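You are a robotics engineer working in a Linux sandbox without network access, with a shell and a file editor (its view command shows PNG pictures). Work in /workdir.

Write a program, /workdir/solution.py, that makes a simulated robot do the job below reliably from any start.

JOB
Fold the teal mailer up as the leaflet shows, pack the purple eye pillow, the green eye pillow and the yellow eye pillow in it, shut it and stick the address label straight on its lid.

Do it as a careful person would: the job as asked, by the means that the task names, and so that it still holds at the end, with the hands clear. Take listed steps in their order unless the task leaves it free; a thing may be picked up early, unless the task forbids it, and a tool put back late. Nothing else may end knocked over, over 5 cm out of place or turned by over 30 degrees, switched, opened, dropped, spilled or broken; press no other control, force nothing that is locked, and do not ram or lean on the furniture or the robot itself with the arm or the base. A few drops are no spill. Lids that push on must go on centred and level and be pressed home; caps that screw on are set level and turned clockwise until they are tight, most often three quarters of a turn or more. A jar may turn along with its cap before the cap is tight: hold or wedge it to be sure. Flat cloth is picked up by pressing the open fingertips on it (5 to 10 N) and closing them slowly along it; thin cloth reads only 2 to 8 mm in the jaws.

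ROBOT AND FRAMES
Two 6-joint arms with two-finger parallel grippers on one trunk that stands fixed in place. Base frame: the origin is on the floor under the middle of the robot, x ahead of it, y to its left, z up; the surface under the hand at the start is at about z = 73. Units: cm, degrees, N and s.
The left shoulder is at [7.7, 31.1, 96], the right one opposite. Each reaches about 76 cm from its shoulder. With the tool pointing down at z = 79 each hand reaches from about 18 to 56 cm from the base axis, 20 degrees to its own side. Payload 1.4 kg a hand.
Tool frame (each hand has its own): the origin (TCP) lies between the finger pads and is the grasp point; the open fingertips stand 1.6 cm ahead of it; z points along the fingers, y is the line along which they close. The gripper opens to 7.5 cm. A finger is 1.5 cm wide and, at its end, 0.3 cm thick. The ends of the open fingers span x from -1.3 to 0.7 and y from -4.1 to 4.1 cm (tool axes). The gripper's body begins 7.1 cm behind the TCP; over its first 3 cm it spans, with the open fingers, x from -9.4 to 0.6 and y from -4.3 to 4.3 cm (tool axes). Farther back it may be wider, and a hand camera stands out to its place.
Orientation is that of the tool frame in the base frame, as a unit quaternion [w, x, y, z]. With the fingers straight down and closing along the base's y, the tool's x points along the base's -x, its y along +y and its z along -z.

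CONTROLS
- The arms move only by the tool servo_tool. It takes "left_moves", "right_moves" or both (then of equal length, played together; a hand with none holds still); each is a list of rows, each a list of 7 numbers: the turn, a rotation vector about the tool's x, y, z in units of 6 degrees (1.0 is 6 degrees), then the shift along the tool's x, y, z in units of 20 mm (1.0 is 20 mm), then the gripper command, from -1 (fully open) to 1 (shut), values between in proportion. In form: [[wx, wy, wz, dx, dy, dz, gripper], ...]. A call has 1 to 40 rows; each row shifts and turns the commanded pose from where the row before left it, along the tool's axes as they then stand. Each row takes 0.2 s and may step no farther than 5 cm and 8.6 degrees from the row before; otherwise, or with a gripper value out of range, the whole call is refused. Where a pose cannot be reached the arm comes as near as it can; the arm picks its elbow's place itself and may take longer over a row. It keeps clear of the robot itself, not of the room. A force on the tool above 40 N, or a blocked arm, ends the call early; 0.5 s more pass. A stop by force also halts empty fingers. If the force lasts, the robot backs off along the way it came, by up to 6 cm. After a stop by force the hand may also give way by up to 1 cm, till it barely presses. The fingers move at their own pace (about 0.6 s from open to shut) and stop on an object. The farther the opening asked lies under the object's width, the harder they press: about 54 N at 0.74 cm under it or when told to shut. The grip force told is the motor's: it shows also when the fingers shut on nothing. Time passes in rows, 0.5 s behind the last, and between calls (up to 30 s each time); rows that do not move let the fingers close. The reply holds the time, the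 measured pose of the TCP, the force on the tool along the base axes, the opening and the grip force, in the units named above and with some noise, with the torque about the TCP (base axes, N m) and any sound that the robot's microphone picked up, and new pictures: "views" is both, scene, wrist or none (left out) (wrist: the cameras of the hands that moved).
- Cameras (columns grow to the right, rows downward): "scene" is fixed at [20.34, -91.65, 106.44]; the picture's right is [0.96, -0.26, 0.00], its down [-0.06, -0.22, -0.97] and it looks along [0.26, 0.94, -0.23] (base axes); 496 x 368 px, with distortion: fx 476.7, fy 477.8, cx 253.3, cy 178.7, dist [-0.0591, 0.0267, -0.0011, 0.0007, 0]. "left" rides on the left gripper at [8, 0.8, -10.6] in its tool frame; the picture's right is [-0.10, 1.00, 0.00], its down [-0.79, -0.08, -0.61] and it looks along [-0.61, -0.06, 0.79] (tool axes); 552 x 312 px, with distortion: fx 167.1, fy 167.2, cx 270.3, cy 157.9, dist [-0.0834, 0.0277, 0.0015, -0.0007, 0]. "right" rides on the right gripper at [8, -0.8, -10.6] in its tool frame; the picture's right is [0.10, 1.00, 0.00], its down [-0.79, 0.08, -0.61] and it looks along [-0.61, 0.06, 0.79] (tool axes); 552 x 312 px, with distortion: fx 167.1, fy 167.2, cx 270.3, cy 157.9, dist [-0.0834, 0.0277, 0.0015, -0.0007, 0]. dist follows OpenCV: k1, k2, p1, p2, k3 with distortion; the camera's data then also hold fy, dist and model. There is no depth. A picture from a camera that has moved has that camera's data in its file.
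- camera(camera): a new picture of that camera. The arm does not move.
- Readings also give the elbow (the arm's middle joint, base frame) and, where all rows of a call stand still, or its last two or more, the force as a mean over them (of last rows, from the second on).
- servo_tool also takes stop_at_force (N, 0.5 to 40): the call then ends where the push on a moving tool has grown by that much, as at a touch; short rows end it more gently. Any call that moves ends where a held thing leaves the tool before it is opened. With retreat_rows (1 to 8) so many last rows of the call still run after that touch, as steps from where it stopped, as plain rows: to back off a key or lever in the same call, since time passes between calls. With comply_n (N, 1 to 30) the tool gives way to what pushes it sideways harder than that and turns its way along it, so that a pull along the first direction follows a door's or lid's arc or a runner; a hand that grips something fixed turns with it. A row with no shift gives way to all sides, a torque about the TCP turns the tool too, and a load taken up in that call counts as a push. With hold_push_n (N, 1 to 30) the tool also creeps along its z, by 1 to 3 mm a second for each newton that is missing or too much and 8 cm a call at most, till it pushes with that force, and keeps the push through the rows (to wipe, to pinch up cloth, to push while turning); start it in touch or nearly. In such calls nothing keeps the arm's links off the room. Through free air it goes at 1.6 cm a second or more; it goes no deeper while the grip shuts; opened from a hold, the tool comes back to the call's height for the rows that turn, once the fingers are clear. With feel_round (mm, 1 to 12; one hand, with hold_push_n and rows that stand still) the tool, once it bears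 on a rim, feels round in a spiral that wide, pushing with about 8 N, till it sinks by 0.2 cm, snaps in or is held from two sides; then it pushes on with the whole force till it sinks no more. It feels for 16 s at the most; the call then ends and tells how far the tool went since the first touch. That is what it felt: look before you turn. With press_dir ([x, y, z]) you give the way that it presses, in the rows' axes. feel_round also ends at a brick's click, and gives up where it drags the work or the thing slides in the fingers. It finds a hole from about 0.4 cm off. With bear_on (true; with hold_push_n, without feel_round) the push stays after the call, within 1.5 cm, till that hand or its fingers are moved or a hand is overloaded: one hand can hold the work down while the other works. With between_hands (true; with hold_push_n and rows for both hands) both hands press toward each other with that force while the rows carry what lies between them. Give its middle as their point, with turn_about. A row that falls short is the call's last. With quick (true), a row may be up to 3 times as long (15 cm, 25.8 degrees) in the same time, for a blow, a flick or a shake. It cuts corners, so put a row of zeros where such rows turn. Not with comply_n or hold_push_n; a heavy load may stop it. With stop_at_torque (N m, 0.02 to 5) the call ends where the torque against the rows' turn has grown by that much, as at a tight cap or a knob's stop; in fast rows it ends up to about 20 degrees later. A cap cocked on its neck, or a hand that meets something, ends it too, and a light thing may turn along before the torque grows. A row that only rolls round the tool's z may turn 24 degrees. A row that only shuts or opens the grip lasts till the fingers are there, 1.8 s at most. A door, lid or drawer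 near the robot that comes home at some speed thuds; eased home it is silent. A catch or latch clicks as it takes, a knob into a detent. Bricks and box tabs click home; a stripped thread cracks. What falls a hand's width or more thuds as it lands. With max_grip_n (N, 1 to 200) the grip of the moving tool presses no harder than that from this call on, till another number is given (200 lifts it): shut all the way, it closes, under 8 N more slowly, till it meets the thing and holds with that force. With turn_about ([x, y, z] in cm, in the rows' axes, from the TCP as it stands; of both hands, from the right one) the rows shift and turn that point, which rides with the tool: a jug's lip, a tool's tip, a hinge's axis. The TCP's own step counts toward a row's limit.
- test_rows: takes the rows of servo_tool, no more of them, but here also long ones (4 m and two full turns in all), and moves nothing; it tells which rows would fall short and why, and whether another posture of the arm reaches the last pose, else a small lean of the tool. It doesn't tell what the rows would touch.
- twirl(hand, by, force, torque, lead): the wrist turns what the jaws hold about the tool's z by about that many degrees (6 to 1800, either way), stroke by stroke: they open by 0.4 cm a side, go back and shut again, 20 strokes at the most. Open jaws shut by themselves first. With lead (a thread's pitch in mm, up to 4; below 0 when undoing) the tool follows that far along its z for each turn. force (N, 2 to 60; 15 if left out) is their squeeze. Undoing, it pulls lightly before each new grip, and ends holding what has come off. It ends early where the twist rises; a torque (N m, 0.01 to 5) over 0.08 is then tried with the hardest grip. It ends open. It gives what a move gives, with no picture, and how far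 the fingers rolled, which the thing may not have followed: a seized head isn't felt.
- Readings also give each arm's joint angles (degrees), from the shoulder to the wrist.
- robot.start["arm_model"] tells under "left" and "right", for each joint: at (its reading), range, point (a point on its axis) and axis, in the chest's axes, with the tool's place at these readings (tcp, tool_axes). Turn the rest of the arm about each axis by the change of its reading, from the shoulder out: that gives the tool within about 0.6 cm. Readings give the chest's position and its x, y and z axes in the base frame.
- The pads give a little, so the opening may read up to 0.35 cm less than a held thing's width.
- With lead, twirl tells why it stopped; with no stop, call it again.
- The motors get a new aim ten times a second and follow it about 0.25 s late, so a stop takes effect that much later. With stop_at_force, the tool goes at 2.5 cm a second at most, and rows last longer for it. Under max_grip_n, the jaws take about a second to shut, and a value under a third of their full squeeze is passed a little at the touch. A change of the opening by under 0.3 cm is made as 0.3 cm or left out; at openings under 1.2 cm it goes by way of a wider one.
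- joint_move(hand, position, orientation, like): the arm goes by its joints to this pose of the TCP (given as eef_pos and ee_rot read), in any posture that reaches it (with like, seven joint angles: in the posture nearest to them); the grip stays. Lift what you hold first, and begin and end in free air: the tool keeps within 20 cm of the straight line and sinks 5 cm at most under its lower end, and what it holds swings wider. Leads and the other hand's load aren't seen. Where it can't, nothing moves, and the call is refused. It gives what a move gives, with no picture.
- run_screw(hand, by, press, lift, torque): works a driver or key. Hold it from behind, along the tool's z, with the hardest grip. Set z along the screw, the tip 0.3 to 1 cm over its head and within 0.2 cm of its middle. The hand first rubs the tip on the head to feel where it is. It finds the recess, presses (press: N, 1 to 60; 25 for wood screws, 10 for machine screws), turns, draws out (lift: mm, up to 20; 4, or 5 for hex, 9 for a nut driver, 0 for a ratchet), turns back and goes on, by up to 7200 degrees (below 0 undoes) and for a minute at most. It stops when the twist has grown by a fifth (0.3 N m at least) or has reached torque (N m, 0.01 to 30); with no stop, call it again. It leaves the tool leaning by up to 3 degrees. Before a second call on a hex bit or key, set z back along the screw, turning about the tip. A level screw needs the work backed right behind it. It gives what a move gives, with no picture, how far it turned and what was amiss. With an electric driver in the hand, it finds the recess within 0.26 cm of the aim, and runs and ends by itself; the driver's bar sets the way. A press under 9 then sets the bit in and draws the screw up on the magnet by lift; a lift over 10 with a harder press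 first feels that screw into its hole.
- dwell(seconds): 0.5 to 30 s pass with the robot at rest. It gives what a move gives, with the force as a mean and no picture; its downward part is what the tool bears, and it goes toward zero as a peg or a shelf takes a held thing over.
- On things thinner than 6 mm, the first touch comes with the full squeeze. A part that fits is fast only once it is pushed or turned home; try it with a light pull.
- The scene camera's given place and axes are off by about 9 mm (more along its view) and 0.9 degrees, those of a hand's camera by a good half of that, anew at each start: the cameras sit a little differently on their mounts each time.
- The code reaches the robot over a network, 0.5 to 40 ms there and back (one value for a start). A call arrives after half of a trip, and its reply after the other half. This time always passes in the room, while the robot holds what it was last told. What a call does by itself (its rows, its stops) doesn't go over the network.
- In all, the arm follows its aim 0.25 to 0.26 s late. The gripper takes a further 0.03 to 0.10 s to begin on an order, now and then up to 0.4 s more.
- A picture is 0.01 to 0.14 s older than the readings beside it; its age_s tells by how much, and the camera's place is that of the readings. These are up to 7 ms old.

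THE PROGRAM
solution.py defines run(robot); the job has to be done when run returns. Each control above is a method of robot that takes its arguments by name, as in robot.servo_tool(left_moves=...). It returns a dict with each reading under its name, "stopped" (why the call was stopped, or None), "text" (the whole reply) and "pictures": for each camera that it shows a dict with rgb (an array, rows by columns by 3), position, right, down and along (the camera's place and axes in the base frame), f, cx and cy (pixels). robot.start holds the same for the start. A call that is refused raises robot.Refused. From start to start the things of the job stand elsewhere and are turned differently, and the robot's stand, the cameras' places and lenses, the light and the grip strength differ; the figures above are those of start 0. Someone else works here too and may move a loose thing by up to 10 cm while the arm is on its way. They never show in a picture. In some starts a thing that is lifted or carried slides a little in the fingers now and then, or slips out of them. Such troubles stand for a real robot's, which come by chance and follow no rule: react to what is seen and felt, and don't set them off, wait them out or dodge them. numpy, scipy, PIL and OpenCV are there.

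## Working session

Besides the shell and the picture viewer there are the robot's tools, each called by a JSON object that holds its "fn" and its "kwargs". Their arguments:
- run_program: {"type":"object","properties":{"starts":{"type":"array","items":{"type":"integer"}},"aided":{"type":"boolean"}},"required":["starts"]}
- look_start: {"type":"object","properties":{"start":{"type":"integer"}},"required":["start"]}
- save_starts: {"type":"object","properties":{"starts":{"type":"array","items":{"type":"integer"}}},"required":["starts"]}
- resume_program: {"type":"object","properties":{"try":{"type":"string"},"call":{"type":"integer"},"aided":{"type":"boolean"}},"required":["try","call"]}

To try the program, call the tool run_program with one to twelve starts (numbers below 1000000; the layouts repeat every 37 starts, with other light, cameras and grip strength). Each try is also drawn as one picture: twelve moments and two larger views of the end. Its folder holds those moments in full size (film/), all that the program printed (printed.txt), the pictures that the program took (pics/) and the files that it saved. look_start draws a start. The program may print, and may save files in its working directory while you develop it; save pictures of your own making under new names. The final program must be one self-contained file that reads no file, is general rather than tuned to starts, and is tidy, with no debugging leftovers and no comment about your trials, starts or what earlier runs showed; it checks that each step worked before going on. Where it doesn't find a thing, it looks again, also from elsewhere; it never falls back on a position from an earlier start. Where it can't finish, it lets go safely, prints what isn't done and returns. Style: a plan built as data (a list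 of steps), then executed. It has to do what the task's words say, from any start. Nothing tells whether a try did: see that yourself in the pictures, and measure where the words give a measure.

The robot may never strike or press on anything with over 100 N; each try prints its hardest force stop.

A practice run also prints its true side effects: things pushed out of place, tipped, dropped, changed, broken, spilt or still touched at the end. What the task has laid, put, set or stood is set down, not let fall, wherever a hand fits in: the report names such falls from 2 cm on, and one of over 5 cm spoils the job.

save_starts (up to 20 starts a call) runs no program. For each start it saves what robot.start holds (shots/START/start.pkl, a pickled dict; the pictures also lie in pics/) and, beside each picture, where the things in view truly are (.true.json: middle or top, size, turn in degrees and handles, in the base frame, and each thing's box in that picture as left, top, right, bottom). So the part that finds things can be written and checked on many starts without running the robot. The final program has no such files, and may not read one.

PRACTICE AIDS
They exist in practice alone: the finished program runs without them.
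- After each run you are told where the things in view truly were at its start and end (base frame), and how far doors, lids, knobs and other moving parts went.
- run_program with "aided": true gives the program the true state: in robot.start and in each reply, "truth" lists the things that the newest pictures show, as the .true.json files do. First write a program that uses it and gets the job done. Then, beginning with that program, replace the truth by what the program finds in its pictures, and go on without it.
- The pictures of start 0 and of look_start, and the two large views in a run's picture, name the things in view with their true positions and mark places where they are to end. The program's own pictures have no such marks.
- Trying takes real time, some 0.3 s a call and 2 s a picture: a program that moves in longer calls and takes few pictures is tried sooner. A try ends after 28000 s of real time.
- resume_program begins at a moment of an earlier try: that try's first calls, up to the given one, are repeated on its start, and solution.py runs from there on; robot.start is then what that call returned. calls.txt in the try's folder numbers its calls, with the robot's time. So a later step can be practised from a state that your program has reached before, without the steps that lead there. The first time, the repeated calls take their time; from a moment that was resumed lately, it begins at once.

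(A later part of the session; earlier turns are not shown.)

```bash
cd /workdir; cat src/8a_survey.py
```

```text
# ---------------------------------------------------------------- finding the things and making room

# Joint angles, alike for both arms, from which the hand cameras see the table in many different ways.
SURVEY = [(0, 21, 112, 69, 40, -85), (26, 42, 83, 15, 42, -79), (11, 19, 141, -41, 70, -100),
          (63, 19, 138, -35, 144, -43), (26, 4, 123, 54, 113, -95), (61, 49, 84, 74, 141, -70),
          (9, 19, 143, -24, 36, 101), (62, 6, 102, 55, 111, 58), (33, 63, 36, 80, 51, 33), (-4, 46, 68, 82, 71, 38)]
UPRIGHT = {'front': 90, 'back': 90}
ROLLED = {h: {f'{h} {name}': 90 for name in ('outer', 'top', 'inner', 'front ear', 'back ear')} for h in HANDS}
TRAY = {**UPRIGHT, **ROLLED[LEFT], **ROLLED[RIGHT]}
# For each part of the work: its waypoints, the creases that are bent by then, and the x that suit it, best first.
PARTS = {'flat': (flat_work, {}, (37, 35.5, 34, 32.5, 31)),
         'front': (front_work, {'back': 70}, (41, 42.5, 39.5)),
         RIGHT: (lambda card: side_work(card, RIGHT), UPRIGHT, (41, 39.5, 42.5)),
         LEFT: (lambda card: side_work(card, LEFT), {**UPRIGHT, **ROLLED[RIGHT]}, (41, 39.5, 42.5)),
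         'pack': (pack_work, TRAY, (39.5, 41, 38)),
         'lid': (lid_work, TRAY, (48, 46.5, 45)),
         'shut': (shut_work, TRAY, (43.5, 45, 42))}


def balls_round(points, radius):
    return np.c_[points, np.full(len(points), radius)]


def room_to(block, balls):
    return (block.distance(balls[:, :3]) - balls[:, 3]).min()


class Surveyor(Worker):
    """Finds the things and decides where each part of the work is done."""

    def survey(self):
        """Picture the flat card from many sides and calibrate the arms and cameras on it."""
        self.card, self.blocks = None, {'things': Block((45, 0, TABLE + 3), 0, (60, 140, 10), 0)}
        self.home(*HANDS)
        shots = [self.eyes.shoot(camera) for camera in (SCENE, *HANDS)]
        for h in HANDS:
            for q in SURVEY:
                self.go(h, Way(*self.arm[h].true(vec(*q), np.zeros(len(ERROR_SPREAD)))))
                shots.append(self.eyes.shoot(h))
            self.home(h)
        shots += [self.eyes.shoot(camera) for camera in (*HANDS, SCENE)]
        self.eyes.reset()
        card = find_flat([self.eyes.view(shot) for shot in shots[-3:]])
        self.require(card, 'the mailer is not in sight')
        card, agree = self.eyes.calibrate(shots[::-1], card)
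        counts = [sum(a for shot, a in zip(shots[::-1], agree) if shot.camera == h) for h in HANDS]
        self.require(min(sum(agree[:3]), sum(agree[-3:])) >= 2 and min(counts) >= 8, 'the pictures do not agree')
        self.find_things([self.eyes.view(shot) for shot in shots], card)

    def scan(self, h):
        """Views of the table on the side of a hand."""
        views = []
        for x, y, tilt, lean in ((30, 22, 0, 0), (34, 40, -15, 0), (46, 38, -35, -5), (46, 16, -35, 5)):
            self.go(h, Way(vec(x, SIDE[h] * y, 95), Card(0, 0, 0).ori(tilt, SIDE[h] * lean)))
            views += self.views(h)
        return views

    def seek(self, name, views=()):
        """Find a pillow or the label anywhere on its side of the table, from other places if need be."""
        for _ in range(3):
            if views and name == 'label':
                found = find_label(views, vec(50, -36, TABLE + FEEDER[2]), 30)
            else:
                found = views and find_pillow(views, name, vec(44, 22, TABLE + PILLOW[2] / 2), 38)
            if found:
                return found
            views = self.scan(RIGHT if name == 'label' else LEFT)
        raise Trouble(f'the {name} {"" if name == "label" else "pillow "}is not in sight')

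    def find_things(self, views, card):
        pillows = {colour: self.seek(colour, views) for colour in COLOURS}
        foam = find_foam(views) or find_foam(self.scan(LEFT))
        foam = foam or Block((40, max(pillow.centre[1] for pillow in pillows.values()) + 12, TABLE + 2), 0, FOAM)
        others = surroundings(self.seek('label', views), foam)
        self.card, self.blocks = card, {**pillows, **others, 'leaflet': find_leaflet(views[:1], card)}

    def crowding(self, part, places):
        """How much room the card and the hands lack for a part of the work, with the card at each place."""
        work, angles, _ = PARTS[part]
        blocks = {name: block for name, block in self.blocks.items() if name not in COLOURS}
        if part not in ('pack', 'lid', 'shut'):
            blocks['parked'] = Block((43.5, blocks['foam'].centre[1] - 7, TABLE - 4), 0, (22.4, 19, 11.6), -.3)
        card, turns, shifts = Card(0, 0, 0).copy(angles=angles), rot(EZ, places[:, 2]), places[:, None] * (1, 1, 0)
        points = card.cloud()[::5] @ flip(turns) + shifts
        lack = sum((np.maximum(1.5 + min(4 * block.room, 0) - block.distance(points), 0) ** 2).sum(1)
                   for block in blocks.values())
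        corners = card.corners().reshape(-1, 3) @ flip(turns) + shifts
        lack += 30 * np.maximum(1.2 - blocks['leaflet'].distance(corners).min(1), 0) ** 2
        for h, ways in work(card).items():
            p = np.array([way.point() for way in ways]) @ flip(turns) + shifts
            R = turns[:, None] @ np.array([way.R for way in ways])
            Q = self.arm[h].solve(p.reshape(-1, 3), R.reshape(-1, 3, 3))
            room = clearance(self.arm[h].balls(Q, 2), blocks=blocks)
            room['table'] = np.minimum(Arm.margin(Q) - 4, (Q[:, 2] - 40) / 2) / 4
            lack = lack + (np.maximum(.5 - np.array(list(room.values())), 0) ** 2).sum(0).reshape(len(p), -1).sum(1)
        return lack

    def choose_sites(self):
        """The folding keeps to the right of the room that the pillows need."""
        last = None
        for part, (_, _, xs) in PARTS.items():
            places = vec(*itertools.product(xs, range(-14, 15, 2), (0, -8, 8, -16)))
            x, y, yaw = places.T
            liked = min(self.blocks['foam'].centre[1] - 50, 1) if part not in ('pack', 'lid', 'shut') else 1
            cost = .03 * (x - xs[0]) ** 2 + .006 * (y - liked) ** 2 + .004 * yaw ** 2
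            cost += .3 * (places != last).any(1) + (0 if last is None else .004 * (yaw - last[2]) ** 2)
            last = self.sites[part] = places[(self.crowding(part, places) + cost).argmin()]

    def needed_room(self):
        """Balls that fill what the card and the left hand will take up low over the table."""
        cards, balls = [self.card.copy((self.card.place() + self.sites['flat']) / 2)], []
        for part in ('flat', 'front', RIGHT, LEFT):
            work, angles, _ = PARTS[part]
            cards.append(Card(*self.sites[part]).copy(angles=angles))
            for way in work(cards[-1])[LEFT]:
                balls.append(np.column_stack(self.arm[LEFT].balls(self.arm[LEFT].joints(way), way.o)[:2]))
        balls = np.vstack(balls + [balls_round(card.cloud(), .8) for card in cards])
        return balls[balls[:, 2] - balls[:, 3] < TABLE + 4]

    def parking(self, colour, balls):
        """Free places for a pillow in three rows beside the foam, best first, each with the room left to the balls."""
        others = [block for name, block in self.blocks.items() if name != colour]
        points, spots = self.card.cloud(), []
        for x, y in itertools.product((35, 43.5, 52), self.blocks['foam'].centre[1] - np.arange(9.8, 24, 1.)):
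            spot = Block((x, y, TABLE + PILLOW[2] / 2), 90, PILLOW, 0)
            rim = spot.centre + vec(*itertools.product((-6, -3, 0, 3, 6), (-4.2, 0, 4.2), (0,))) @ spot.R.T
            if min(block.distance(rim).min() for block in others) > .9 and spot.distance(points).min() > 1.5:
                spots.append((min(room_to(spot, balls), 1.5), spot))
        return sorted(spots, key=lambda found: .02 * abs(found[1].centre[0] - 43) - found[0])

    def clear_pillows(self):
        """Lay aside the pillows that would be in the way, and first those that take up the places for them."""
        balls, loose = self.needed_room(), list(COLOURS)
        for _ in range(5):
            rooms = {colour: room_to(self.blocks[colour], balls) for colour in loose}
            spots = {colour: found for colour in loose if (found := self.parking(colour, balls))}
            if not spots or min(rooms.values()) > .3:
                return
            colour = max(spots, key=lambda colour: spots[colour][0][0] + 1.2 * (rooms[colour] <= .3))
            best = spots[colour][0][0]
            if best < rooms[colour] <= .3 or self.transfer(colour, [s for r, s in spots[colour] if r > best - 1], 55):
                loose.remove(colour)
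            else:
                self.drag(colour)

    def pillow_grips(self, colour, spots, steepest):
        """How to grip a pillow and how to set it down at one of the spots; None if there is no room for that."""
        pillow, card = self.blocks.pop(colour), self.card.raised()

        def take(*grip):
            return [pillow_grip(pillow, *grip).but(z * EZ) for z in (0, 4)]

        def put(spot, *grip):
            return [pillow_grip(spot, *grip).but(z * EZ, o=6.3) for z in (0, 4)]

        found = None
        for tilt in (t for t in (0, -10, 10, -20, 20, -32, 32, -44, 44, -55, 55) if abs(t) <= steepest):
            grip, room = self.choose(LEFT, take, (0, 180), [tilt], [0], (0, 8, -8), (0, 14, -14), card=card)
            if room > 0:
                goal, room = self.choose(LEFT, put, spots, (180, 0), [tilt], [0], (0, -8, 8, -12, 12), card=card)
                if room > 0:
                    found = grip, put(*goal)[0].but(o=0), goal[0]
                    break
        self.blocks[colour] = pillow
        return found

    def see_pillow(self, colour):
        """Look closely at a pillow; tells whether it still lies where it was thought to."""
        before = self.blocks[colour]
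        now = find_pillow(self.views(LEFT), colour, before.centre, 15) or self.seek(colour)
        now.yaw = before.yaw + wrap(now.yaw - before.yaw, 180)
        self.blocks[colour] = Block(now.centre, now.yaw, PILLOW, 0)
        return norm(now.centre - before.centre) < 1.5 and abs(now.yaw - before.yaw) < 8

    def transfer(self, colour, spots, steepest):
        """Take a pillow to one of the spots; False if it cannot be gripped for that."""
        for _ in range(4):
            found = self.pillow_grips(colour, spots, steepest)
            if not found:
                return False
            grip, goal, spot = found
            self.go(LEFT, pillow_grip(self.blocks[colour], *grip).but(7 * EZ))
            if self.see_pillow(colour) and self.carry_pillow(colour, pillow_grip(self.blocks[colour], *grip), goal):
                self.blocks[colour] = spot
                return True
        raise Trouble(f'the {colour} pillow keeps getting away')

    def carry_pillow(self, colour, way, goal):
        """Tells whether the pillow stayed in the fingers until it was set down."""
        def holds():
            return abs(self.gap(LEFT, 5.1) - 5.2) < .8

        self.move(LEFT, way.but(3 * EZ), way.but(.3 * EZ))
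        self.driver.settle(LEFT, .25)
        self.move(LEFT, way, way.but(o=0), hold=6, grip=12)
        self.move(LEFT, way.but(4.5 * EZ, o=0), speed=12)
        pillow, walled = self.blocks.pop(colour), self.card.raised() is not None
        try:
            if holds():
                self.arm[LEFT].load = pillow_balls(pillow, way)
                self.go(LEFT, goal.but(vec(0, 0, TABLE + 9.5 - goal.p[2] if walled else 4.5)))
            arrived = holds()
            if arrived:
                self.move(LEFT, goal.but(1.5 * EZ), goal, speed=7)
                self.driver.settle(LEFT, .25)
                arrived = holds()
        finally:
            self.arm[LEFT].load, self.blocks[colour] = np.zeros((0, 5)), pillow
        self.move(LEFT, self.way[LEFT].but(o=6.3), hold=2)
        self.move(LEFT, self.way[LEFT].but(self.way[LEFT].R[:, 2] * (-8 if walled else -4)), grip=200)
        if not arrived:
            self.blocks[colour] = self.seek(colour)
        return arrived

    def drag(self, colour):
        """Draw a pillow that cannot be gripped where it lies towards the middle of the left arm's reach."""
        def make(along, tilt, roll):
            pillow = self.blocks[colour]
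            heading = np.degrees(np.arctan2(*(pillow.centre - self.arm[LEFT].base)[1::-1]))
            R = rot(EZ, heading) @ rot(EY, tilt) @ rot(EZ, roll) @ DOWN
            return [Way(pillow.centre + pillow.R @ vec(along, 0, PILLOW[2] / 2 + z), R, 0, tip()) for z in (4, .6)]

        goal = vec(42, self.blocks['foam'].centre[1] - 15, TABLE)
        nearer = np.sign((goal - self.blocks[colour].centre) @ self.blocks[colour].R[:, 0])
        grip, _ = self.choose(LEFT, make, (3 * nearer, 0), (0, -20, -35, -50, 20), (0, 30, -30))
        self.go(LEFT, make(*grip)[0])
        self.see_pillow(colour)
        way, towards = make(*grip)[1].but(-.6 * EZ), (goal - self.blocks[colour].centre) * (1, 1, 0)
        shift = unit(towards) * min(norm(towards), 9)
        self.move(LEFT, way.but(2 * EZ), way, way.but(F=-3 * EZ), way.but(shift, F=-3 * EZ), speed=5)
        self.lift(LEFT, 6 * EZ)
        self.blocks[colour].centre += shift
        self.see_pillow(colour)
```

```bash
cd /workdir; cat src/1_geometry.py src/2_arms.py
```

```text
"""Fold the teal mailer, pack the three eye pillows in it, shut it and label it.

The flat mailer first serves as a calibration pattern for the arms and cameras. From then on a hinged model of the
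card is fitted to the pictures after each step. Lengths are in cm, angles in degrees and forces in N.
"""
import collections
import contextlib
import copy
import itertools
import re

import cv2
import numpy as np
from scipy.optimize import minimize
from scipy.spatial import cKDTree
from scipy.spatial.transform import Rotation

TABLE = 73.0
LEFT, RIGHT = HANDS = 'left', 'right'
SIDE = {LEFT: 1, RIGHT: -1}
OTHER = {LEFT: RIGHT, RIGHT: LEFT}
EX, EY, EZ = np.eye(3)
ZERO = np.zeros(3)
DOWN = np.diag([-1., 1, -1])


class Trouble(Exception):
    """A step did not work."""


# ---------------------------------------------------------------- geometry

def vec(*values):
    return np.array(values, float)


def sind(a):
    return np.sin(np.radians(a))


def cosd(a):
    return np.cos(np.radians(a))


def norm(v):
    return np.linalg.norm(v, axis=-1)


def unit(v):
    v = np.asarray(v, float)
    return v / (norm(v)[..., None] + 1e-12)


def wrap(a, period=360):
    return (a + period / 2) % period - period / 2


def ramp(x, *pairs):
    """The polyline through x0, y0, x1, y1, ... at x."""
    return np.interp(x, pairs[::2], pairs[1::2])


def from_rotvec(v):
    return Rotation.from_rotvec(np.array(v, float)).as_matrix()


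def to_rotvec(R):
    return Rotation.from_matrix(R).as_rotvec()


def rot(axis, degrees):
    return from_rotvec(np.multiply.outer(np.radians(degrees), unit(axis)))


def flip(R):
    return np.swapaxes(R, -1, -2)


def apply(R, v):
    return (R @ np.asarray(v, float)[..., None])[..., 0]


def frame(z, x=None, y=None):
    """The orientation with this z axis whose x (or y) axis lies nearest to the one given."""
    z = unit(z)
    y = unit(np.cross(z, x) if y is None else y - z * (y @ z))
    return np.column_stack([np.cross(y, z), y, z])


def tip(y=0., x=-.3):
    """A point at the end of the fingers, in the tool frame."""
    return vec(x, y, 1.55)


class Way:
    """A waypoint: the tool point `at` is at p, with orientation R and opening o, exerting force F and torque T."""

    def __init__(self, p, R, o=None, at=ZERO, F=ZERO, T=ZERO, joint=False):
        self.p, self.R, self.o, self.at, self.F, self.T, self.joint = p, R, o, at, F, T, joint

    def point(self, at=ZERO):
        return self.p + self.R @ (at - self.at)

    def but(self, shift=ZERO, **changes):
        way = copy.copy(self)
        way.__dict__.update({'p': self.p + shift, 'joint': False, **changes})
        return way

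    def slack(self, shift=ZERO, **changes):
        return self.but(shift, **{'F': ZERO, 'T': ZERO, **changes})

    def turned(self, about, R):
        return self.but(p=about + R @ (self.p - about), R=R @ self.R)


class Block:
    """An obstacle, to be passed at a distance of `room`."""

    def __init__(self, centre, yaw, size, room=1.):
        self.centre, self.yaw, self.half, self.room = vec(*centre), yaw, vec(*size) / 2, room
        self.R = rot(EZ, yaw)

    def distance(self, points):
        d = np.abs((points - self.centre) @ self.R) - self.half
        return norm(np.maximum(d, 0)) + np.minimum(d.max(-1), 0)


# ---------------------------------------------------------------- the arms

STIFFNESS = vec(80, 80, 80, 10, 10, 10)
PLAY = vec(.22, .32, .3, .28, .3, .25)
RANGE = vec((-148, 173), (-88, 118), (22, 175), (-88, 88), (2, 178), (-118, 118))
UPPER, FORE, LINK, WRIST = 26.4, vec(-6, 0, 24.5), 7.39, vec(4.4, 0, 16.63)
FINGER, PALM, MOTOR, CAMERA, JOINT, FOREARM, UPPER_ARM = range(7)
# Spread of the errors of joint zeros, tool shift and turn, shoulder shift and turn, and joint scales.
ERROR_SPREAD = np.repeat([3, .1, .3, .7, .6, .8], [6, 3, 3, 3, 3, 6])


def hand_balls(opening, side):
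    """Balls (x, y, z, radius, part) that fill the hand, in the tool frame."""
    balls = []
    for z, back, thick in ((1.3, -.9, .35), (0, -1.6, .6), (-1.5, -2.6, 1), (-3, -4, 1.4), (-4.5, -5.6, 1.9),
                           (-6, -7.6, 2.4)):
        r = max(thick / 2, .3)
        balls += [(x, k * (opening + thick) / 2, z, r, FINGER)
                  for k in (-1, 1) for x in np.linspace(back + r, .6 - r, max(2, int((.6 - back) / 1.2)))]
    balls += [(x, y, -8.6, 1.6, PALM) for x in (-7.9, -5.5, -3.3, -.9) for y in (-3.3, -1.1, 1.1, 3.3)]
    balls += [(-4.4, 0, z, 3, MOTOR) for z in (-12, -14.5, -17, -19)]
    balls += [(x, 0, -11, 1, CAMERA) for x in (0, 2, 4, 6)] + [(8.5, .8 * side, -11.2, 1.8, CAMERA)]
    return np.array(balls)


class Arm:
    """Kinematics of one arm, both as its motors read it and as it truly stands."""

    def __init__(self, chest, hand):
        self.side = SIDE[hand]
        self.base = vec(*chest) + vec(6, 30 * self.side, 0)
        self.errors, self.offset, self.load = np.zeros(len(ERROR_SPREAD)), ZERO, np.zeros((0, 5))

    def chain(self, q):
        """Tool place and orientation as read, and a point on and the direction of each joint's axis."""
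        q, k = np.moveaxis(q, -1, 0), self.side
        R1 = rot(EZ, -k * q[0])
        R2, R3, R4 = (R1 @ rot(EY, a) for a in np.cumsum(q[1:4], 0))
        R = R4 @ rot(EX, k * (90 - q[4])) @ rot(EZ, -k * q[5])
        P2 = self.base + 2 * R1[..., 0]
        P3 = P2 + UPPER * R2[..., 2]
        P4 = P3 + R3 @ FORE
        P5 = P4 + LINK * R4[..., 2]
        points = np.stack([P2 * 0 + self.base, P2, P3, P4, P5, P5], -2)
        axes = np.stack([-k * R1[..., 2], R1[..., 1], R1[..., 1], R1[..., 1], -k * R4[..., 0], -k * R[..., 2]], -2)
        return P5 + R @ WRIST, R, points, axes

    def inverse(self, p, R):
        """The joint angles at which the tool is read at this pose."""
        C, k, fore = p - R @ WRIST - self.base, self.side, norm(FORE)
        yaw = np.degrees(np.arctan2(C[..., 1], C[..., 0]))
        M = rot(EZ, -yaw) @ R
        pitch = np.degrees(np.arctan2(M[..., 0, 2], M[..., 2, 2]) + np.pi / 4) % 360 - 45
        r, z = norm(C[..., :2]) - 2 - LINK * sind(pitch), C[..., 2] - LINK * cosd(pitch)
        bend = np.arccos(np.clip((r * r + z * z - UPPER ** 2 - fore ** 2) / (2 * UPPER * fore), -1, 1))
        q2 = np.degrees(np.arctan2(r, z) - np.arctan2(fore * np.sin(bend), UPPER + fore * np.cos(bend)))
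        q3 = np.degrees(bend - np.arctan2(FORE[0], FORE[2]))
        q5 = 90 + k * np.degrees(np.arcsin(np.clip(M[..., 1, 2], -1, 1)))
        q6 = -k * np.degrees(np.arctan2(M[..., 1, 0], M[..., 1, 1]))
        return np.stack([-k * yaw, q2, q3, pitch - q2 - q3, q5, q6], -1)

    def true(self, q, errors=None):
        """Where the tool truly is at these joint readings."""
        e, offset = (self.errors, self.offset) if errors is None else (errors, ZERO)
        p, R = self.chain(q + e[:6] + e[18:] * (q - vec(30, 40, 95, 40, 90, 0)) / 57)[:2]
        lean, foot = from_rotvec(np.radians(e[15:18])), self.base - 4.1 * EZ
        R = lean @ R
        return foot + offset + e[12:15] + (p - foot) @ lean.T + R @ e[6:9], R @ from_rotvec(np.radians(e[9:12]))

    def solve(self, p, R):
        """The joint readings at which the tool truly has this pose."""
        aim_p, aim_R = p, R
        for _ in range(5):
            q = self.inverse(aim_p, aim_R)
            got_p, got_R = self.true(q)
            aim_p, aim_R = aim_p + p - got_p, R @ flip(got_R) @ aim_R
        return q

    def nearest(self, p, R, at=ZERO):
        """As solve, but within the joints' ranges: the tool point `at` keeps its place and the orientation gives."""
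        q, low, high = self.solve(p, R), RANGE[:, 0] + 2.5, RANGE[:, 1] - 2.5
        if ((q >= low) & (q <= high)).all():
            return q
        for _ in range(12):
            q = np.clip(q, low, high)
            (got_p, got_R), (points, axes) = self.true(q), self.chain(q)[2:]
            place = got_p + got_R @ at
            miss = np.concatenate([p + R @ at - place, 2 * to_rotvec(R @ flip(got_R))], -1)
            J = np.concatenate([np.cross(axes, place[..., None, :] - points), 2 * axes], -1)
            free = np.ones(q.shape, bool)
            for _ in range(3):
                K = J * free[..., None]
                step = np.linalg.solve(K @ flip(K) + .02 * np.eye(6), K @ miss[..., None])[..., 0]
                free &= ~((q <= low) & (step < 0) | (q >= high) & (step > 0))
            q = q + np.clip(np.degrees(step) * free, -15, 15)
        return np.clip(q, low, high)

    def joints(self, way):
        return self.nearest(way.point(), way.R, way.at)

    def miss(self, q, way):
        """By how many cm and degrees the tool misses a waypoint."""
        p, R = self.true(q)
        return norm(way.p - p - R @ way.at), np.degrees(norm(to_rotvec(way.R @ R.T)))

    @staticmethod
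    def margin(q):
        return np.minimum(q - RANGE[:, 0], RANGE[:, 1] - q).min(-1)

    def sag(self, q, way, share):
        """How far the soft joints must be commanded beyond q to exert that share of a waypoint's load."""
        p, R, points, axes = self.chain(q)
        levers = np.cross(axes, (p + R @ way.at)[..., None, :] - points) / 100
        return np.degrees((levers @ way.F + axes @ way.T) * share / STIFFNESS)

    def balls(self, q, opening):
        """Centres, radii and parts of balls that fill the arm."""
        p, R = self.true(q)
        points, axes = (np.moveaxis(a, -2, 0)[..., None, :] for a in self.chain(q)[2:])
        hand, t = np.r_[hand_balls(opening, self.side), self.load], np.linspace(0, 1, 8)[:, None]
        along = unit(points[3] - points[2])
        knee = points[2] + along * 1.4 + np.cross(along, axes[2]) * 5.8
        centres = [p[..., None, :] + hand[:, :3] @ flip(R), points[4] + self.side * 5.45 * axes[4], points[3],
                   knee + (points[3] - knee) * t, points[1] + (points[2] - points[1]) * t]
        return (np.concatenate(centres, -2), np.r_[hand[:, 3], 3.4, 4, [3.3] * 8, [3.8] * 8],
                np.r_[hand[:, 4], JOINT, JOINT, [FOREARM] * 8, [UPPER_ARM] * 8])


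def clearance(balls, other=None, card=None, blocks=None, fingers=False):
    """Room to spare at each posture, by obstacle. The fingers may touch the card unless `fingers` is set."""
    C, r, part = balls
    room = {'table': np.where(part > FINGER, C[..., 2] - 1.2, 999) - TABLE,
            'shelf': np.hypot(np.maximum(C[..., 0] - 16.5, 0), np.maximum(C[..., 2] - 83.4, 0)) - 1.8,
            'shoulder': norm(np.maximum(np.abs(np.abs(C) - vec(8, 30, 90)) - vec(7, 5, 9), 0)) - 1.2}
    room['shelf'][..., part == MOTOR] -= 1
    room['shelf'][..., part >= FOREARM] = room['shoulder'][..., part >= JOINT] = 99
    if other is not None:
        room['arm'] = (norm(C[..., None, :] - other[0]) - other[1]).min(-1) - 2.2
    if card is not None:
        room['card'] = np.where(fingers | (part > FINGER), card.query(C)[0] - .5, 99)
    for name, block in (blocks or {}).items():
        room[name] = block.distance(C) - block.room
    return {name: (d - r).min(-1) for name, d in room.items()}


class Driver:
    """Leads the arms through waypoints, allowing for their calibration, softness and friction."""

    def __init__(self, robot):
        self.robot, self.last, self.clicks, self.adrift = robot, robot.start, 0, set()
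        self.arm = {h: Arm(robot.start['chest position'], h) for h in HANDS}
        self.command, self.way, self.aim, self.lead, self.trim = {}, {}, {}, {}, {}
        for h in HANDS:
            self.restart(h, self.opening(h))

    def reading(self, h):
        return vec(*self.last[h + '_eef_pos']), Rotation.from_quat(np.roll(self.last[h + '_ee_rot'], -1)).as_matrix()

    def q(self, h):
        return self.arm[h].inverse(*self.reading(h))

    def pose(self, h):
        return self.arm[h].true(self.q(h))

    def point(self, h, at):
        p, R = self.pose(h)
        return p + R @ at

    def opening(self, h):
        return self.last[h + '_opening']

    def force(self, h):
        return vec(*self.last[h + '_ft_force'])

    def balls(self, h):
        return self.arm[h].balls(self.q(h), self.opening(h))

    def restart(self, h, opening):
        """Go on from where the arm is."""
        self.command[h], self.aim[h], self.way[h] = self.reading(h), self.q(h), Way(*self.pose(h), opening)
        self.lead[h], self.trim[h] = np.zeros(6), np.zeros(6)

    def recalibrate(self, h, errors):
        self.arm[h].errors = errors
        self.way[h] = Way(*self.arm[h].true(self.aim[h]), self.way[h].o)

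    def set_offset(self, h, offset):
        self.way[h], self.arm[h].offset = self.way[h].but(offset - self.arm[h].offset), offset

    def heard(self, reply):
        self.last = reply
        self.clicks += reply['text'].count('click')
        return reply

    def wait(self, seconds):
        self.heard(self.robot.dwell(seconds=seconds))

    def leg(self, h, end, q_end, rows):
        """The poses to command, row by row, on the way to the next waypoint."""
        arm, start, t = self.arm[h], self.way[h], np.arange(1, rows + 1)[:, None] / rows
        if end.joint:
            Q, self.trim[h] = self.aim[h] + (q_end - self.aim[h]) * t, np.zeros(6)
        else:
            R = start.R @ from_rotvec(to_rotvec(start.R.T @ end.R) * t)
            Q = arm.nearest(start.point(end.at) * (1 - t) + end.p * t - R @ end.at, R, end.at)
        lead = []
        for step in np.diff(Q, axis=0, prepend=[self.aim[h]]):
            self.lead[h] = np.clip(self.lead[h] + 1.5 * step, -PLAY, PLAY)
            lead.append(self.lead[h])
        self.way[h], self.aim[h] = end, q_end
        places, turns = arm.chain(Q + lead + self.trim[h] + arm.sag(Q, start, 1 - t) + arm.sag(Q, end, t))[:2]
        return [(p, R, end.o) for p, R in zip(places, turns)]

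    def goals(self, ways, speed, turn):
        ends = {h: [self.arm[h].joints(w) for w in ws] for h, ws in ways.items()}
        for h, ws in ways.items():
            if any((self.arm[h].miss(q, w) > vec(1.5, 25)).any() for q, w in zip(ends[h], ws)):
                raise Trouble(f'the {h} hand cannot reach')
        goals = {h: [] for h in ways}
        for i in range(len(next(iter(ways.values())))):
            seconds = .2
            for h, ws in ways.items():
                a, b = self.way[h], ws[i]
                seconds = max(seconds, np.abs(ends[h][i] - self.aim[h]).max() / max(turn, 40), norm(b.F - a.F) / 12,
                              norm(b.p - a.point(b.at)) / speed, np.degrees(norm(to_rotvec(a.R.T @ b.R))) / turn)
            for h, ws in ways.items():
                end = ws[i].but(o=self.way[h].o if ws[i].o is None else ws[i].o, joint=ws[i].joint)
                goals[h] += self.leg(h, end, ends[h][i], int(np.ceil(seconds * 5 - 1e-3)))
        return goals

    def rows(self, goals):
        """The servo rows that lead through these commanded poses, and the goal that each row serves."""
        rows, now, serves = {h: [] for h in goals}, dict(self.command), []
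        for i in range(len(next(iter(goals.values())))):
            steps = {h: (g[i][0] - now[h][0], to_rotvec(now[h][1].T @ g[i][1])) for h, g in goals.items()}
            n = int(max(max(norm(d) / 4.8, np.degrees(norm(w)) / 8.4) for d, w in steps.values())) + 1
            serves += [i] * n
            for h, (d, w) in steps.items():
                grip = np.clip(1 - goals[h][i][2] / 3.75, -1, 1)
                rows[h] += [np.r_[np.degrees(w) / 6 / n, d @ now[h][1] @ from_rotvec(w * j / n) / n / 2, grip].tolist()
                            for j in range(n)]
                now[h] = goals[h][i][:2]
        return rows, serves

    def move(self, ways, speed=10, turn=35, hold=0, grip=None):
        """Move one hand, or both together, through a waypoint or a list of them."""
        ways = {h: w if isinstance(w, list) else [w] for h, w in ways.items()}
        goals = {h: g + g[-1:] * hold for h, g in self.goals(ways, speed, turn).items()}
        for _ in range(6):
            stop, done = self.play(goals, {'max_grip_n': grip} if grip else {})
            if not stop:
                self.command.update({h: g[-1][:2] for h, g in goals.items()})
                return self.synchronise(*self.adrift)
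            if 'held thing' not in stop:
                break
            # Card that slides through the fingers on purpose ends the call too: play the remaining rows.
            goals = {h: g[done:] for h, g in goals.items()}
            self.command.update({h: g[0][:2] for h, g in goals.items()})
            self.synchronise(*HANDS)
        self.wait(1)
        for h in HANDS:
            self.restart(h, self.way[h].o)
        self.synchronise(*HANDS)
        raise Trouble(stop)

    def play(self, goals, options):
        """Gives the reason, if the rows were cut short, and the goal at which that was."""
        rows, serves = self.rows(goals)
        for first in range(0, len(serves), 40):
            part = {h + '_moves': r[first:first + 40] for h, r in rows.items()}
            reply = self.heard(self.robot.servo_tool(**part, **options))
            stop = reply['stopped'] or ('a pose is out of reach' if 'out of reach' in reply['text'] else '')
            if stop:
                row = re.search(r'row (\d+)', stop)
                return stop, serves[min(first + int(row[1]) - 1 if row else first, len(serves) - 1)]
        return None, None

    def synchronise(self, *hands):
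        """Rows are steps from the commanded pose, which is unknown after a stop: give that pose outright."""
        for h in hands:
            p, R = self.command[h]
            try:
                self.heard(self.robot.joint_move(hand=h, position=p.tolist(), like=self.last[h + '_joint angles'],
                                                 orientation=np.roll(Rotation.from_matrix(R).as_quat(), 1).tolist()))
                self.adrift.discard(h)
            except self.robot.Refused:
                self.adrift.add(h)

    def settle(self, h, tolerance=.15):
        """Trim away what the hand has come to rest off its waypoint."""
        way = self.way[h]
        for _ in range(3):
            miss, twist = self.arm[h].miss(self.q(h), Way(*self.arm[h].true(self.aim[h])))
            if miss < tolerance and twist < 6 * tolerance:
                break
            self.trim[h] = self.trim[h] + self.aim[h] - self.q(h)
            self.move({h: way.but()})
```

```bash
cd /workdir; cat src/7b_moves.py src/8c_finish.py
```

```text
# ---------------------------------------------------------------- getting about

def hover(way, up):
    """Above a waypoint, with the fingers nearer to plumb."""
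    return way.slack(up * EZ, R=from_rotvec(.4 * np.cross(way.R[:, 2], -EZ)) @ way.R)


def home(h):
    return Way(vec(31, 33 * SIDE[h], 93), DOWN)


class Worker:
    """Moves the hands round the things on the table and keeps track of the card."""

    def __init__(self, robot):
        self.driver = Driver(robot)
        self.eyes, self.arm, self.way = Eyes(self.driver), self.driver.arm, self.driver.way
        self.card, self.unsure, self.rivals = None, {}, []
        self.blocks, self.sites, self.held, self.clicks_before = {}, {}, {}, {}

    def move(self, h, *ways, **options):
        self.driver.move({h: list(ways)}, **options)

    def room(self, h, Q, opening, card, fingers=False, other=None):
        """Room to spare at each posture, with the other hand where it is or at the waypoint given."""
        g = OTHER[h]
        q, o = (self.arm[g].joints(other), other.o) if other else (self.driver.aim[g], self.way[g].o)
        room = clearance(self.arm[h].balls(Q, opening), self.arm[g].balls(q, o), card, self.blocks, fingers)
        return np.min(list(room.values()), 0)

    def rooms(self, h, ways, card=None, other=None):
        """Room to spare at each waypoint, counting that of the joints too."""
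        Q = self.arm[h].solve(np.array([w.point() for w in ways]), np.array([w.R for w in ways]))
        pressing = Q + [self.arm[h].sag(q, way, 1) for q, way in zip(Q, ways)]
        return np.min([self.room(h, Q, ways[0].o or 0, card, other=other), (Arm.margin(Q) - 4) / 3,
                       clearance(self.arm[h].balls(pressing, 0))['shelf'] + 1.2], 0)

    def choose(self, h, make, *choices, card=None, other=None):
        """The first choice for which the waypoints that `make` gives have room, or else the roomiest; and its room."""
        options = sorted(itertools.product(*map(enumerate, choices)), key=lambda o: sum(rank for rank, _ in o))
        options = [[value for _, value in option] for option in options]
        rooms = self.rooms(h, [way for option in options for way in make(*option)], card, other)
        rooms = np.minimum(rooms.reshape(len(options), -1).min(1), .2)
        return options[rooms.argmax()], rooms.max()

    def route(self, h, goal, opening):
        """Postures that lead to the goal round the card, the other things and the other arm."""
        arm, start, card = self.arm[h], self.driver.aim[h], self.card and self.card.raised()

        def room(Q):
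            tips = arm.balls(Q, opening)[0][..., 2].min(-1) - TABLE - 1
            return np.minimum(self.room(h, Q, opening, card, fingers=True), tips)

        def lack(vias):
            stops = [start, *vias, goal]
            Q = np.vstack([np.linspace(a, b, int(np.abs(b - a).max() / 3) + 2) for a, b in zip(stops, stops[1:])])
            away = norm(arm.true(Q)[0][:, None] - places)
            return (np.minimum((at_ends - .3 + .2 * away).min(1), 1.5) - room(Q)).max()

        at_ends, places = room(np.array([start, goal])), arm.true(np.array([start, goal]))[0]
        random, best = np.random.default_rng(0), (lack([]), [])
        for i in range(240):
            if best[0] <= 0:
                break
            vias = []
            for t in [random.uniform(.2, .8)] if i % 2 else (.1, .9):
                p, R = arm.true(start + t * (goal - start))
                aside = vec(-4, 3 * SIDE[h], 6) + 5 * random.normal(size=3)
                vias.append(arm.solve(p + aside * min(.4 + i / 30, 1.5), R))
            if arm.margin(np.array(vias)).min() > 3:
                best = min(best, (lack(vias), vias), key=lambda found: found[0])
        if best[0] > 2.5:
            raise Trouble(f'no free way for the {h} hand')
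        return best[1]

    def go(self, h, way):
        """Travel through free air."""
        self.driver.set_offset(h, ZERO)
        vias = self.route(h, self.arm[h].joints(way), max(way.o or 0, self.way[h].o))
        vias = [Way(*self.arm[h].true(q), way.o, joint=True) for q in vias]
        self.move(h, *vias, way.but(joint=True), speed=24, turn=42)

    def lift(self, h, shift):
        self.move(h, self.way[h].slack(), self.way[h].slack(shift), speed=14)

    def home(self, *hands):
        for h in hands:
            self.go(h, home(h))

    def accept(self, h):
        """Let a hand that has taken hold of something stay where it has got to."""
        way = self.way[h]
        self.move(h, way.but((self.driver.point(h, way.at) - way.p) * (1, 1, 0)))

    def require(self, condition, trouble):
        if not condition:
            raise Trouble(trouble)

    def gap(self, h, expected):
        """The opening of a hand."""
        return self.driver.opening(h)

    def require_grip(self, h, what, thickness=.3, tolerance=.2):
        self.require(abs(self.gap(h, thickness) - thickness) < tolerance, f'the {h} hand does not hold the {what}')

    def require_bent(self, name, low, high=180):
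        angle = self.card.angle[name]
        self.require(low <= angle <= high, f'the {name} panel stands at {angle:.0f} degrees')

    def let_go(self, h):
        """Open a hand a little and draw it back along its fingers, or upwards if there is no room for that."""
        way = self.way[h].slack()
        self.move(h, way)
        if self.driver.opening(h) < 2.5:
            way = way.but(o=2.5)
            self.move(h, way, hold=2, grip=200)
        (up, back), _ = self.choose(h, lambda up, back: [way.but(back * unit(up * EZ - way.R[:, 2]))],
                                    (0, 1, 4), (8, 5))
        self.move(h, way.but(back * unit(up * EZ - way.R[:, 2])), speed=8)

    def free_hands(self):
        """Take the hands off the card, however they hold it."""
        for h in sorted(HANDS, key=lambda h: norm(self.way[h].F)):
            near = cKDTree(self.card.cloud()).query(self.driver.point(h, tip()))[0] < 5 if self.card else False
            if near and h not in self.held:
                self.let_go(h)

    def give_up(self):
        """Let go of everything and take the hands away, as far as that can be done."""
        self.held.clear()
        for action in (self.free_hands, *(lambda h=h: self.go(h, home(h).but(o=3)) for h in HANDS)):
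            with contextlib.suppress(Trouble, self.driver.robot.Refused):
                action()

    def recover(self):
        self.free_hands()
        if self.card:
            self.unsure = {name: 12 for name in self.unsure}
            self.inspect(*(h for h in HANDS if h not in self.held))

    def expect(self, angles, doubt=10, *rivals):
        """The next look starts from these angles, and also from any rivals."""
        self.card, self.rivals = self.card.copy(angles=angles), self.rivals + list(rivals)
        self.unsure.update(dict.fromkeys(angles, doubt))

    def views(self, *cameras):
        return [self.eyes.view(self.eyes.shoot(camera)) for camera in cameras]

    def look(self, *hands, aim=None, places=()):
        """Fit the card to new pictures; tells whether it was seen. The hand `aim` learns how far off it stands."""
        views = self.views(*hands, SCENE)
        guesses = [self.card, *(self.card.copy(angles=angles) for angles in self.rivals), *map(self.card.copy, places)]
        fit = track(guesses, views, self.unsure)
        if fit.matched < 30 or fit.share < .5:
            return False
        self.card = self.card.copy(fit.card.place(), {name: fit.card.angle[name] for name in self.unsure})
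        self.rivals = []
        self.unsure = {name: 3 if name in ('front', 'back', 'lid') else min(fit.doubt[name], 6) for name in self.unsure}
        if aim:
            error, eye = fit.errors[hands.index(aim)], views[hands.index(aim)].p
            offset = error[:3] + np.cross(np.radians(error[3:]), self.driver.point(aim, tip()) - eye)
            self.driver.set_offset(aim, np.clip(offset, -.5, .5))
        return True

    def approach(self, h, make):
        """Go to the waypoint that `make` gives and look at the card; follow it if it has been moved."""
        for _ in range(3):
            before = make()
            self.go(h, before)
            if not self.look(h, aim=h):
                self.inspect(h)
                self.go(h, make())
                return
            if norm(make().p - before.p) < 1.5:
                return

    def inspect(self, *hands):
        """Look at the card from one place after another until it is seen."""
        for u, v, z, tilt, lean in ((-9, 19, 15, -20, 20), (-12, 10, 20, -25, 5), (0, 27, 20, 0, 35)):
            for h in hands:
                place = np.maximum(self.card.at(u, SIDE[h] * v, z), (29, -50, 0))
                self.go(h, Way(place, self.card.ori(tilt, SIDE[h] * lean)))
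            if self.look(*hands):
                return
        raise Trouble('the mailer is not in sight')


# ---------------------------------------------------------------- packing, shutting and labelling

class Job(Folder):
    def __init__(self, robot):
        super().__init__(robot)
        self.packed = []

    def pack(self, colour):
        """Lay a pillow on top of those in the tray, by way of a handier place if need be."""
        for _ in range(4):
            if colour in self.packed:
                return
            self.inspect(LEFT)
            if self.transfer(colour, [stacked(self.card, len(self.packed))], 20):
                self.see_pillow(colour)
                u, v, _ = (self.blocks[colour].centre - self.card.centre) @ self.card.axes()
                self.require(abs(u) < 4 and abs(v) < 5, f'the {colour} pillow is not in the tray')
                self.packed.append(colour)
                del self.blocks[colour]
                return
            spots = [spot for _, spot in self.parking(colour, balls_round(self.card.cloud(), 6))]
            self.transfer(colour, spots[:12:2], 55) or self.drag(colour)
        raise Trouble(f'the {colour} pillow cannot be gripped')

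    def fold_tuck(self):
        if self.bent('tuck', 40):
            return
        self.approach(LEFT, lambda: tuck_grip(self.card, 0, 3, 12))
        a = max(self.card.angle['tuck'], 0)
        self.move(LEFT, tuck_grip(self.card, a, 3, 12), tuck_grip(self.card, a, 3))
        self.driver.settle(LEFT, .2)
        self.move(LEFT, tuck_grip(self.card, a).slack(), hold=4, grip=200)
        self.require_grip(LEFT, 'tuck flap')
        self.move(LEFT, *(tuck_grip(self.card, b) for b in np.linspace(a, 104, 8)[1:]), turn=25, hold=2)
        self.move(LEFT, tuck_grip(self.card, 85), tuck_grip(self.card, 70), tuck_grip(self.card, 52).slack())
        self.move(LEFT, tuck_grip(self.card, 52, 2.5), tuck_grip(self.card, 52, 2.5, 13))
        self.check(LEFT, {'tuck': 51}, 38, doubt=6)

    def start_wing(self, h):
        """Bend a wing so far that a finger can go on to push it from outside."""
        name = f'{h} wing'
        if self.bent(name, 30):
            return
        self.approach(h, lambda: wing_grip(self.card, h, max(self.card.angle[name], 3), 3.5, 17.5))
        a = max(self.card.angle[name], 3)
        self.move(h, wing_grip(self.card, h, a, 3.5))
        self.move(h, wing_grip(self.card, h, a).slack(), hold=4, grip=20)
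        self.require_grip(h, 'wing')
        self.move(h, *(wing_grip(self.card, h, b) for b in np.linspace(15, 78, 5)), turn=25, hold=2)
        self.move(h, wing_grip(self.card, h, 37).slack())
        self.move(h, wing_grip(self.card, h, 37, 2.5), wing_grip(self.card, h, 37, 2.5, 17), grip=200)
        self.expect({name: 38}, 6)

    def fold_wing(self, h):
        """Push a wing flat against the lid and take both between the fingers, while the other hand bears the push."""
        g, held = OTHER[h], self.way[OTHER[h]]
        self.approach(h, lambda: beside_lid(self.card, h, self.card.angle['lid'], 1.7, 16.5))
        ways = [behind_wing(self.card, h, a, 37) for a in (37, 48, 60, 75, 90, 105, 120, 135, 150, 160)]
        bearing = [held.but(F=held.F - way.F, T=held.T - np.cross(way.p - held.p, way.F) / 100) for way in ways]
        self.driver.move({h: ways, g: bearing}, speed=5)
        self.driver.move({h: lid_grip(self.card, h, 0, 0), g: held}, hold=4)
        self.move(h, lid_grip(self.card, h, 0, 1.6 * (h == LEFT)), grip=200)
        self.expect({f'{h} wing': 172, 'lid': 0}, 2)
        self.require_grip(h, 'lid and its wing', .75, .35)

    def off_wing(self, h, a, gap):
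        self.move(h, beside_lid(self.card, h, a, 2.1, 6.7), hold=1)
        self.move(h, beside_lid(self.card, h, a, gap, 9.2), beside_lid(self.card, h, a, gap, 15), speed=5)
        self.expect({f'{h} wing': 98})

    def crease_lid(self):
        """Bend the lid forward, and slide the box to its last site on the way back."""
        self.move(LEFT, *(lid_grip(self.card, LEFT, a) for a in (0, 10, 20, 30, 45, 58)), turn=20, hold=2)
        self.require_grip(LEFT, 'lid and its wing', .75, .35)
        self.card = self.card.copy(self.sites['shut'])
        self.move(LEFT, lid_grip(self.card, LEFT, 37, .3), lid_grip(self.card, LEFT, 29, 0), speed=6, turn=20)
        self.off_wing(LEFT, 29, 3.4)
        self.check(LEFT, {'lid': 28}, 18, doubt=5)

    def bend_tuck(self):
        """The right hand pinches the tuck flap towards the lid, against the left hand behind the box."""
        def together(*stages, speed):
            ways = [straddle(card, *stage) for stage in stages]
            stops = [stop.but(F=-card.towards(1, 0) * max(way.F @ card.towards(1, 0) - .3, 0)) for way in ways]
            self.driver.move({LEFT: stops, RIGHT: ways}, speed=speed)

        def over():
            return straddle(self.card, self.card.angle['lid'], self.card.angle['tuck'], 3.9, -20, 7.5).slack(3 * EZ)

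        self.go(LEFT, backstop(self.card).but(self.card.towards(1.5, 0, 1)))
        self.approach(RIGHT, over)
        card, stop, a = self.card, backstop(self.card), self.card.angle['lid']
        self.move(LEFT, stop)
        self.move(RIGHT, over().but(-2.4 * EZ))
        for h in HANDS:
            self.driver.settle(h)
        together((max(a, 42), 56, 3.9, -20, 7.5), (max(a, 50), 62, 3.9, -20, 7.5), (55, 72, 3.8, -20, 7.5), speed=5)
        together((56, 85, 3.7, -22), (56, 100, 3.6, -24), (56, 117, 3.5, -24), speed=4)
        self.driver.move({LEFT: stop, RIGHT: self.way[RIGHT].slack(F=-1.5 * EZ)}, hold=2)
        self.expect({'lid': 53, 'tuck': 114}, 6, {'lid': a, 'tuck': 52})

    def lower_lid(self):
        """Turn the pinched lid down until the tuck flap has gone in behind the front wall."""
        for _ in range(5):
            self.require(self.look(RIGHT), 'the mailer is not in sight')
            self.require_bent('tuck', 102, 140)
            a = self.card.angle['lid']
            if a >= 70:
                return
            step, way = min(74 - a, 12), self.way[RIGHT]
            self.move(RIGHT, way.turned(self.card.at(6.65, 0, 6.66), rot(self.card.towards(0, -1), step)), speed=4,
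                      hold=2)
            self.expect({'lid': a + .8 * step, 'tuck': self.card.angle['tuck']}, 4)
        raise Trouble('the lid does not go down')

    def press_lid(self):
        """The front finger lets the tuck flap go and the rear one pushes the lid home."""
        card, way = self.card, self.way[RIGHT]
        side, hinge = -np.sign(way.at[1]), card.at(6.65, 0, 6.66)
        way = way.but(p=way.point(tip(side * way.o / 2)), o=6, at=tip(3 * side), F=-4 * EZ)
        self.move(RIGHT, way, hold=2)
        for a, tilt, push in ((80, -22, 4), (90, -5, 5)):
            p = way.turned(hinge, rot(card.towards(0, -1), a - card.angle['lid'])).p
            self.move(RIGHT, way.but(p=p, R=straddle(card, a, 90, 3, tilt).R, F=-push * EZ), speed=4)
        self.move(RIGHT, self.way[RIGHT].but(F=-15 * EZ), hold=3)
        self.lift(RIGHT, 8 * EZ)
        self.lift(LEFT, card.towards(1, 3, 7))
        self.expect({'tuck': 90, 'left wing': 90, 'right wing': 90}, 3, {'lid': 50, 'tuck': 55})
        self.check(RIGHT, {'lid': 90}, 64, doubt=8)

    def press_home(self):
        self.approach(RIGHT, lambda: on_label(self.card, -5, -15).but(6 * EZ))
        way = on_label(self.card.copy(angles={'lid': 90}), -5, -15)
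        self.move(RIGHT, way.but(F=-4 * EZ), way.but(F=-18 * EZ), speed=4, hold=3)
        self.lift(RIGHT, 9 * EZ)
        self.check(RIGHT, {'lid': 90}, 82, doubt=8)

    def see_label(self):
        """Look closely at the label on its feeder; tells whether it still lies where it was thought to."""
        before = self.blocks['label']
        now = find_label(self.views(RIGHT), before.centre, 15) or self.seek('label')
        self.blocks.update(label=now, feeder=feeder_under(now))
        return norm(now.centre - before.centre) < 1.5 and abs(now.yaw - before.yaw) < 8

    def take_label(self):
        def make(hold):
            label = self.blocks['label']
            return [label_grip(label, hold, 3).but(label.R @ shift) for shift in (vec(-5, 0, 2), ZERO)]

        def margin(hold):
            ways = *make(hold), laying(self.card, hold, 33, 3), laying(self.card, hold, 6)
            return min(8, *(Arm.margin(self.arm[RIGHT].solve(way.point(), way.R)) for way in ways))

        for _ in range(4):
            hold = max(map(label_hold, (0, 15, -15, 30, -30)), key=margin)
            self.go(RIGHT, make(hold)[0])
            if self.see_label():
                break
        (far, way), label = make(hold), self.blocks['label']
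        self.move(RIGHT, far.but(-2 * EZ), way)
        self.driver.settle(RIGHT)
        self.move(RIGHT, way.but(o=0), hold=4, grip=20)
        self.move(RIGHT, way.but(label.R @ vec(-.5, 0, 2), o=0), speed=3)
        self.move(RIGHT, way.but(label.R @ vec(-2, 0, 7), o=0), speed=6)
        self.held[RIGHT] = hold
        if not self.see_hold():
            self.go(RIGHT, far.but(3 * EZ, o=0))
            if find_label(self.views(RIGHT), label.centre, 5):
                del self.held[RIGHT]
                raise Trouble('the label has stayed on its feeder')

    def watch(self, point, axes):
        choice, _ = self.choose(LEFT, lambda *choice: [watching(point, axes, *choice)], (0, -8, -16, -24),
                                (0, -45, -90, 45, -135))
        self.go(LEFT, watching(point, axes, *choice))

    def see_hold(self):
        """Look how the label sits in the fingers, in which it may have slid; tells whether it was seen there."""
        self.go(RIGHT, showing(self.card))
        swing, along, across = self.held[RIGHT]
        p, R = self.driver.point(RIGHT, tip()), self.driver.pose(RIGHT)[1]
        axes = frame(-R[:, 1], x=R[:, 2]) @ rot(EY, 5)
        centre = p - axes @ rot(EZ, -swing) @ vec(along, across, 0)
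        self.watch(centre, axes)
        label = find_label(self.views(LEFT), centre, 8, axes)
        seen = label and norm(label.centre - centre) < 4.5 and abs(label.yaw + swing) < 40
        if seen:
            self.held[RIGHT] = -label.yaw, *((p - label.centre) @ axes @ label.R)[:2]
        return seen

    def lay_label(self):
        """The far end goes on first, and the left hand pins it while the right one lets go."""
        if RIGHT not in self.held:
            return
        self.approach(RIGHT, lambda: laying(self.card, self.held[RIGHT], 33, 3))
        card, hold = self.card, self.held[RIGHT]
        self.move(RIGHT, laying(card, hold, 33, 1.5))
        self.driver.settle(RIGHT)
        self.move(RIGHT, *(laying(card, hold, a) for a in (33, 25, 15, 6)), speed=3)
        self.tap_label(2.8)
        opened = self.way[RIGHT].but(.5 * EZ, o=1.4)
        del self.held[RIGHT]
        self.move(RIGHT, opened, hold=2)
        (away,), _ = self.choose(RIGHT, lambda away: [opened.but(card.towards(*away))],
                                 ((-5, 0, .5), (-4.3, -1, 1), (-3.6, -2, 1.5), (-3, -3, 2)))
        self.move(RIGHT, opened.but(card.towards(*away)), speed=3, grip=200)
        self.lift(RIGHT, card.towards(-2, -8, 6))
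        self.home(RIGHT)
        self.lift(LEFT, 2 * EZ)

    def tap_label(self, u):
        tilts, _ = self.choose(LEFT, lambda *tilts: [on_label(self.card, u, *tilts)], (0, 15, -15), (20, 0, 40),
                               (-30, -60, -90, 60))
        way = on_label(self.card, u, *tilts)
        self.go(LEFT, way.but(3 * EZ))
        self.move(LEFT, way.but(EZ), way, way.but(F=-8 * EZ))

    def press_label(self):
        for u in (0, -3):
            self.tap_label(u)
            self.lift(LEFT, 3 * EZ)

    def check_label(self):
        self.watch(on_lid(self.card, 0), self.card.axes())
        self.check(LEFT, {'lid': 90}, 82, doubt=4)
        label = find_label(self.views(LEFT), on_lid(self.card, 0), 10, self.card.axes())
        self.require(label, 'the label is not to be seen on the lid')
        self.require(abs(label.yaw) < 8 and norm(label.centre - on_lid(self.card, 0)) < 2.5, 'the label is askew')
```

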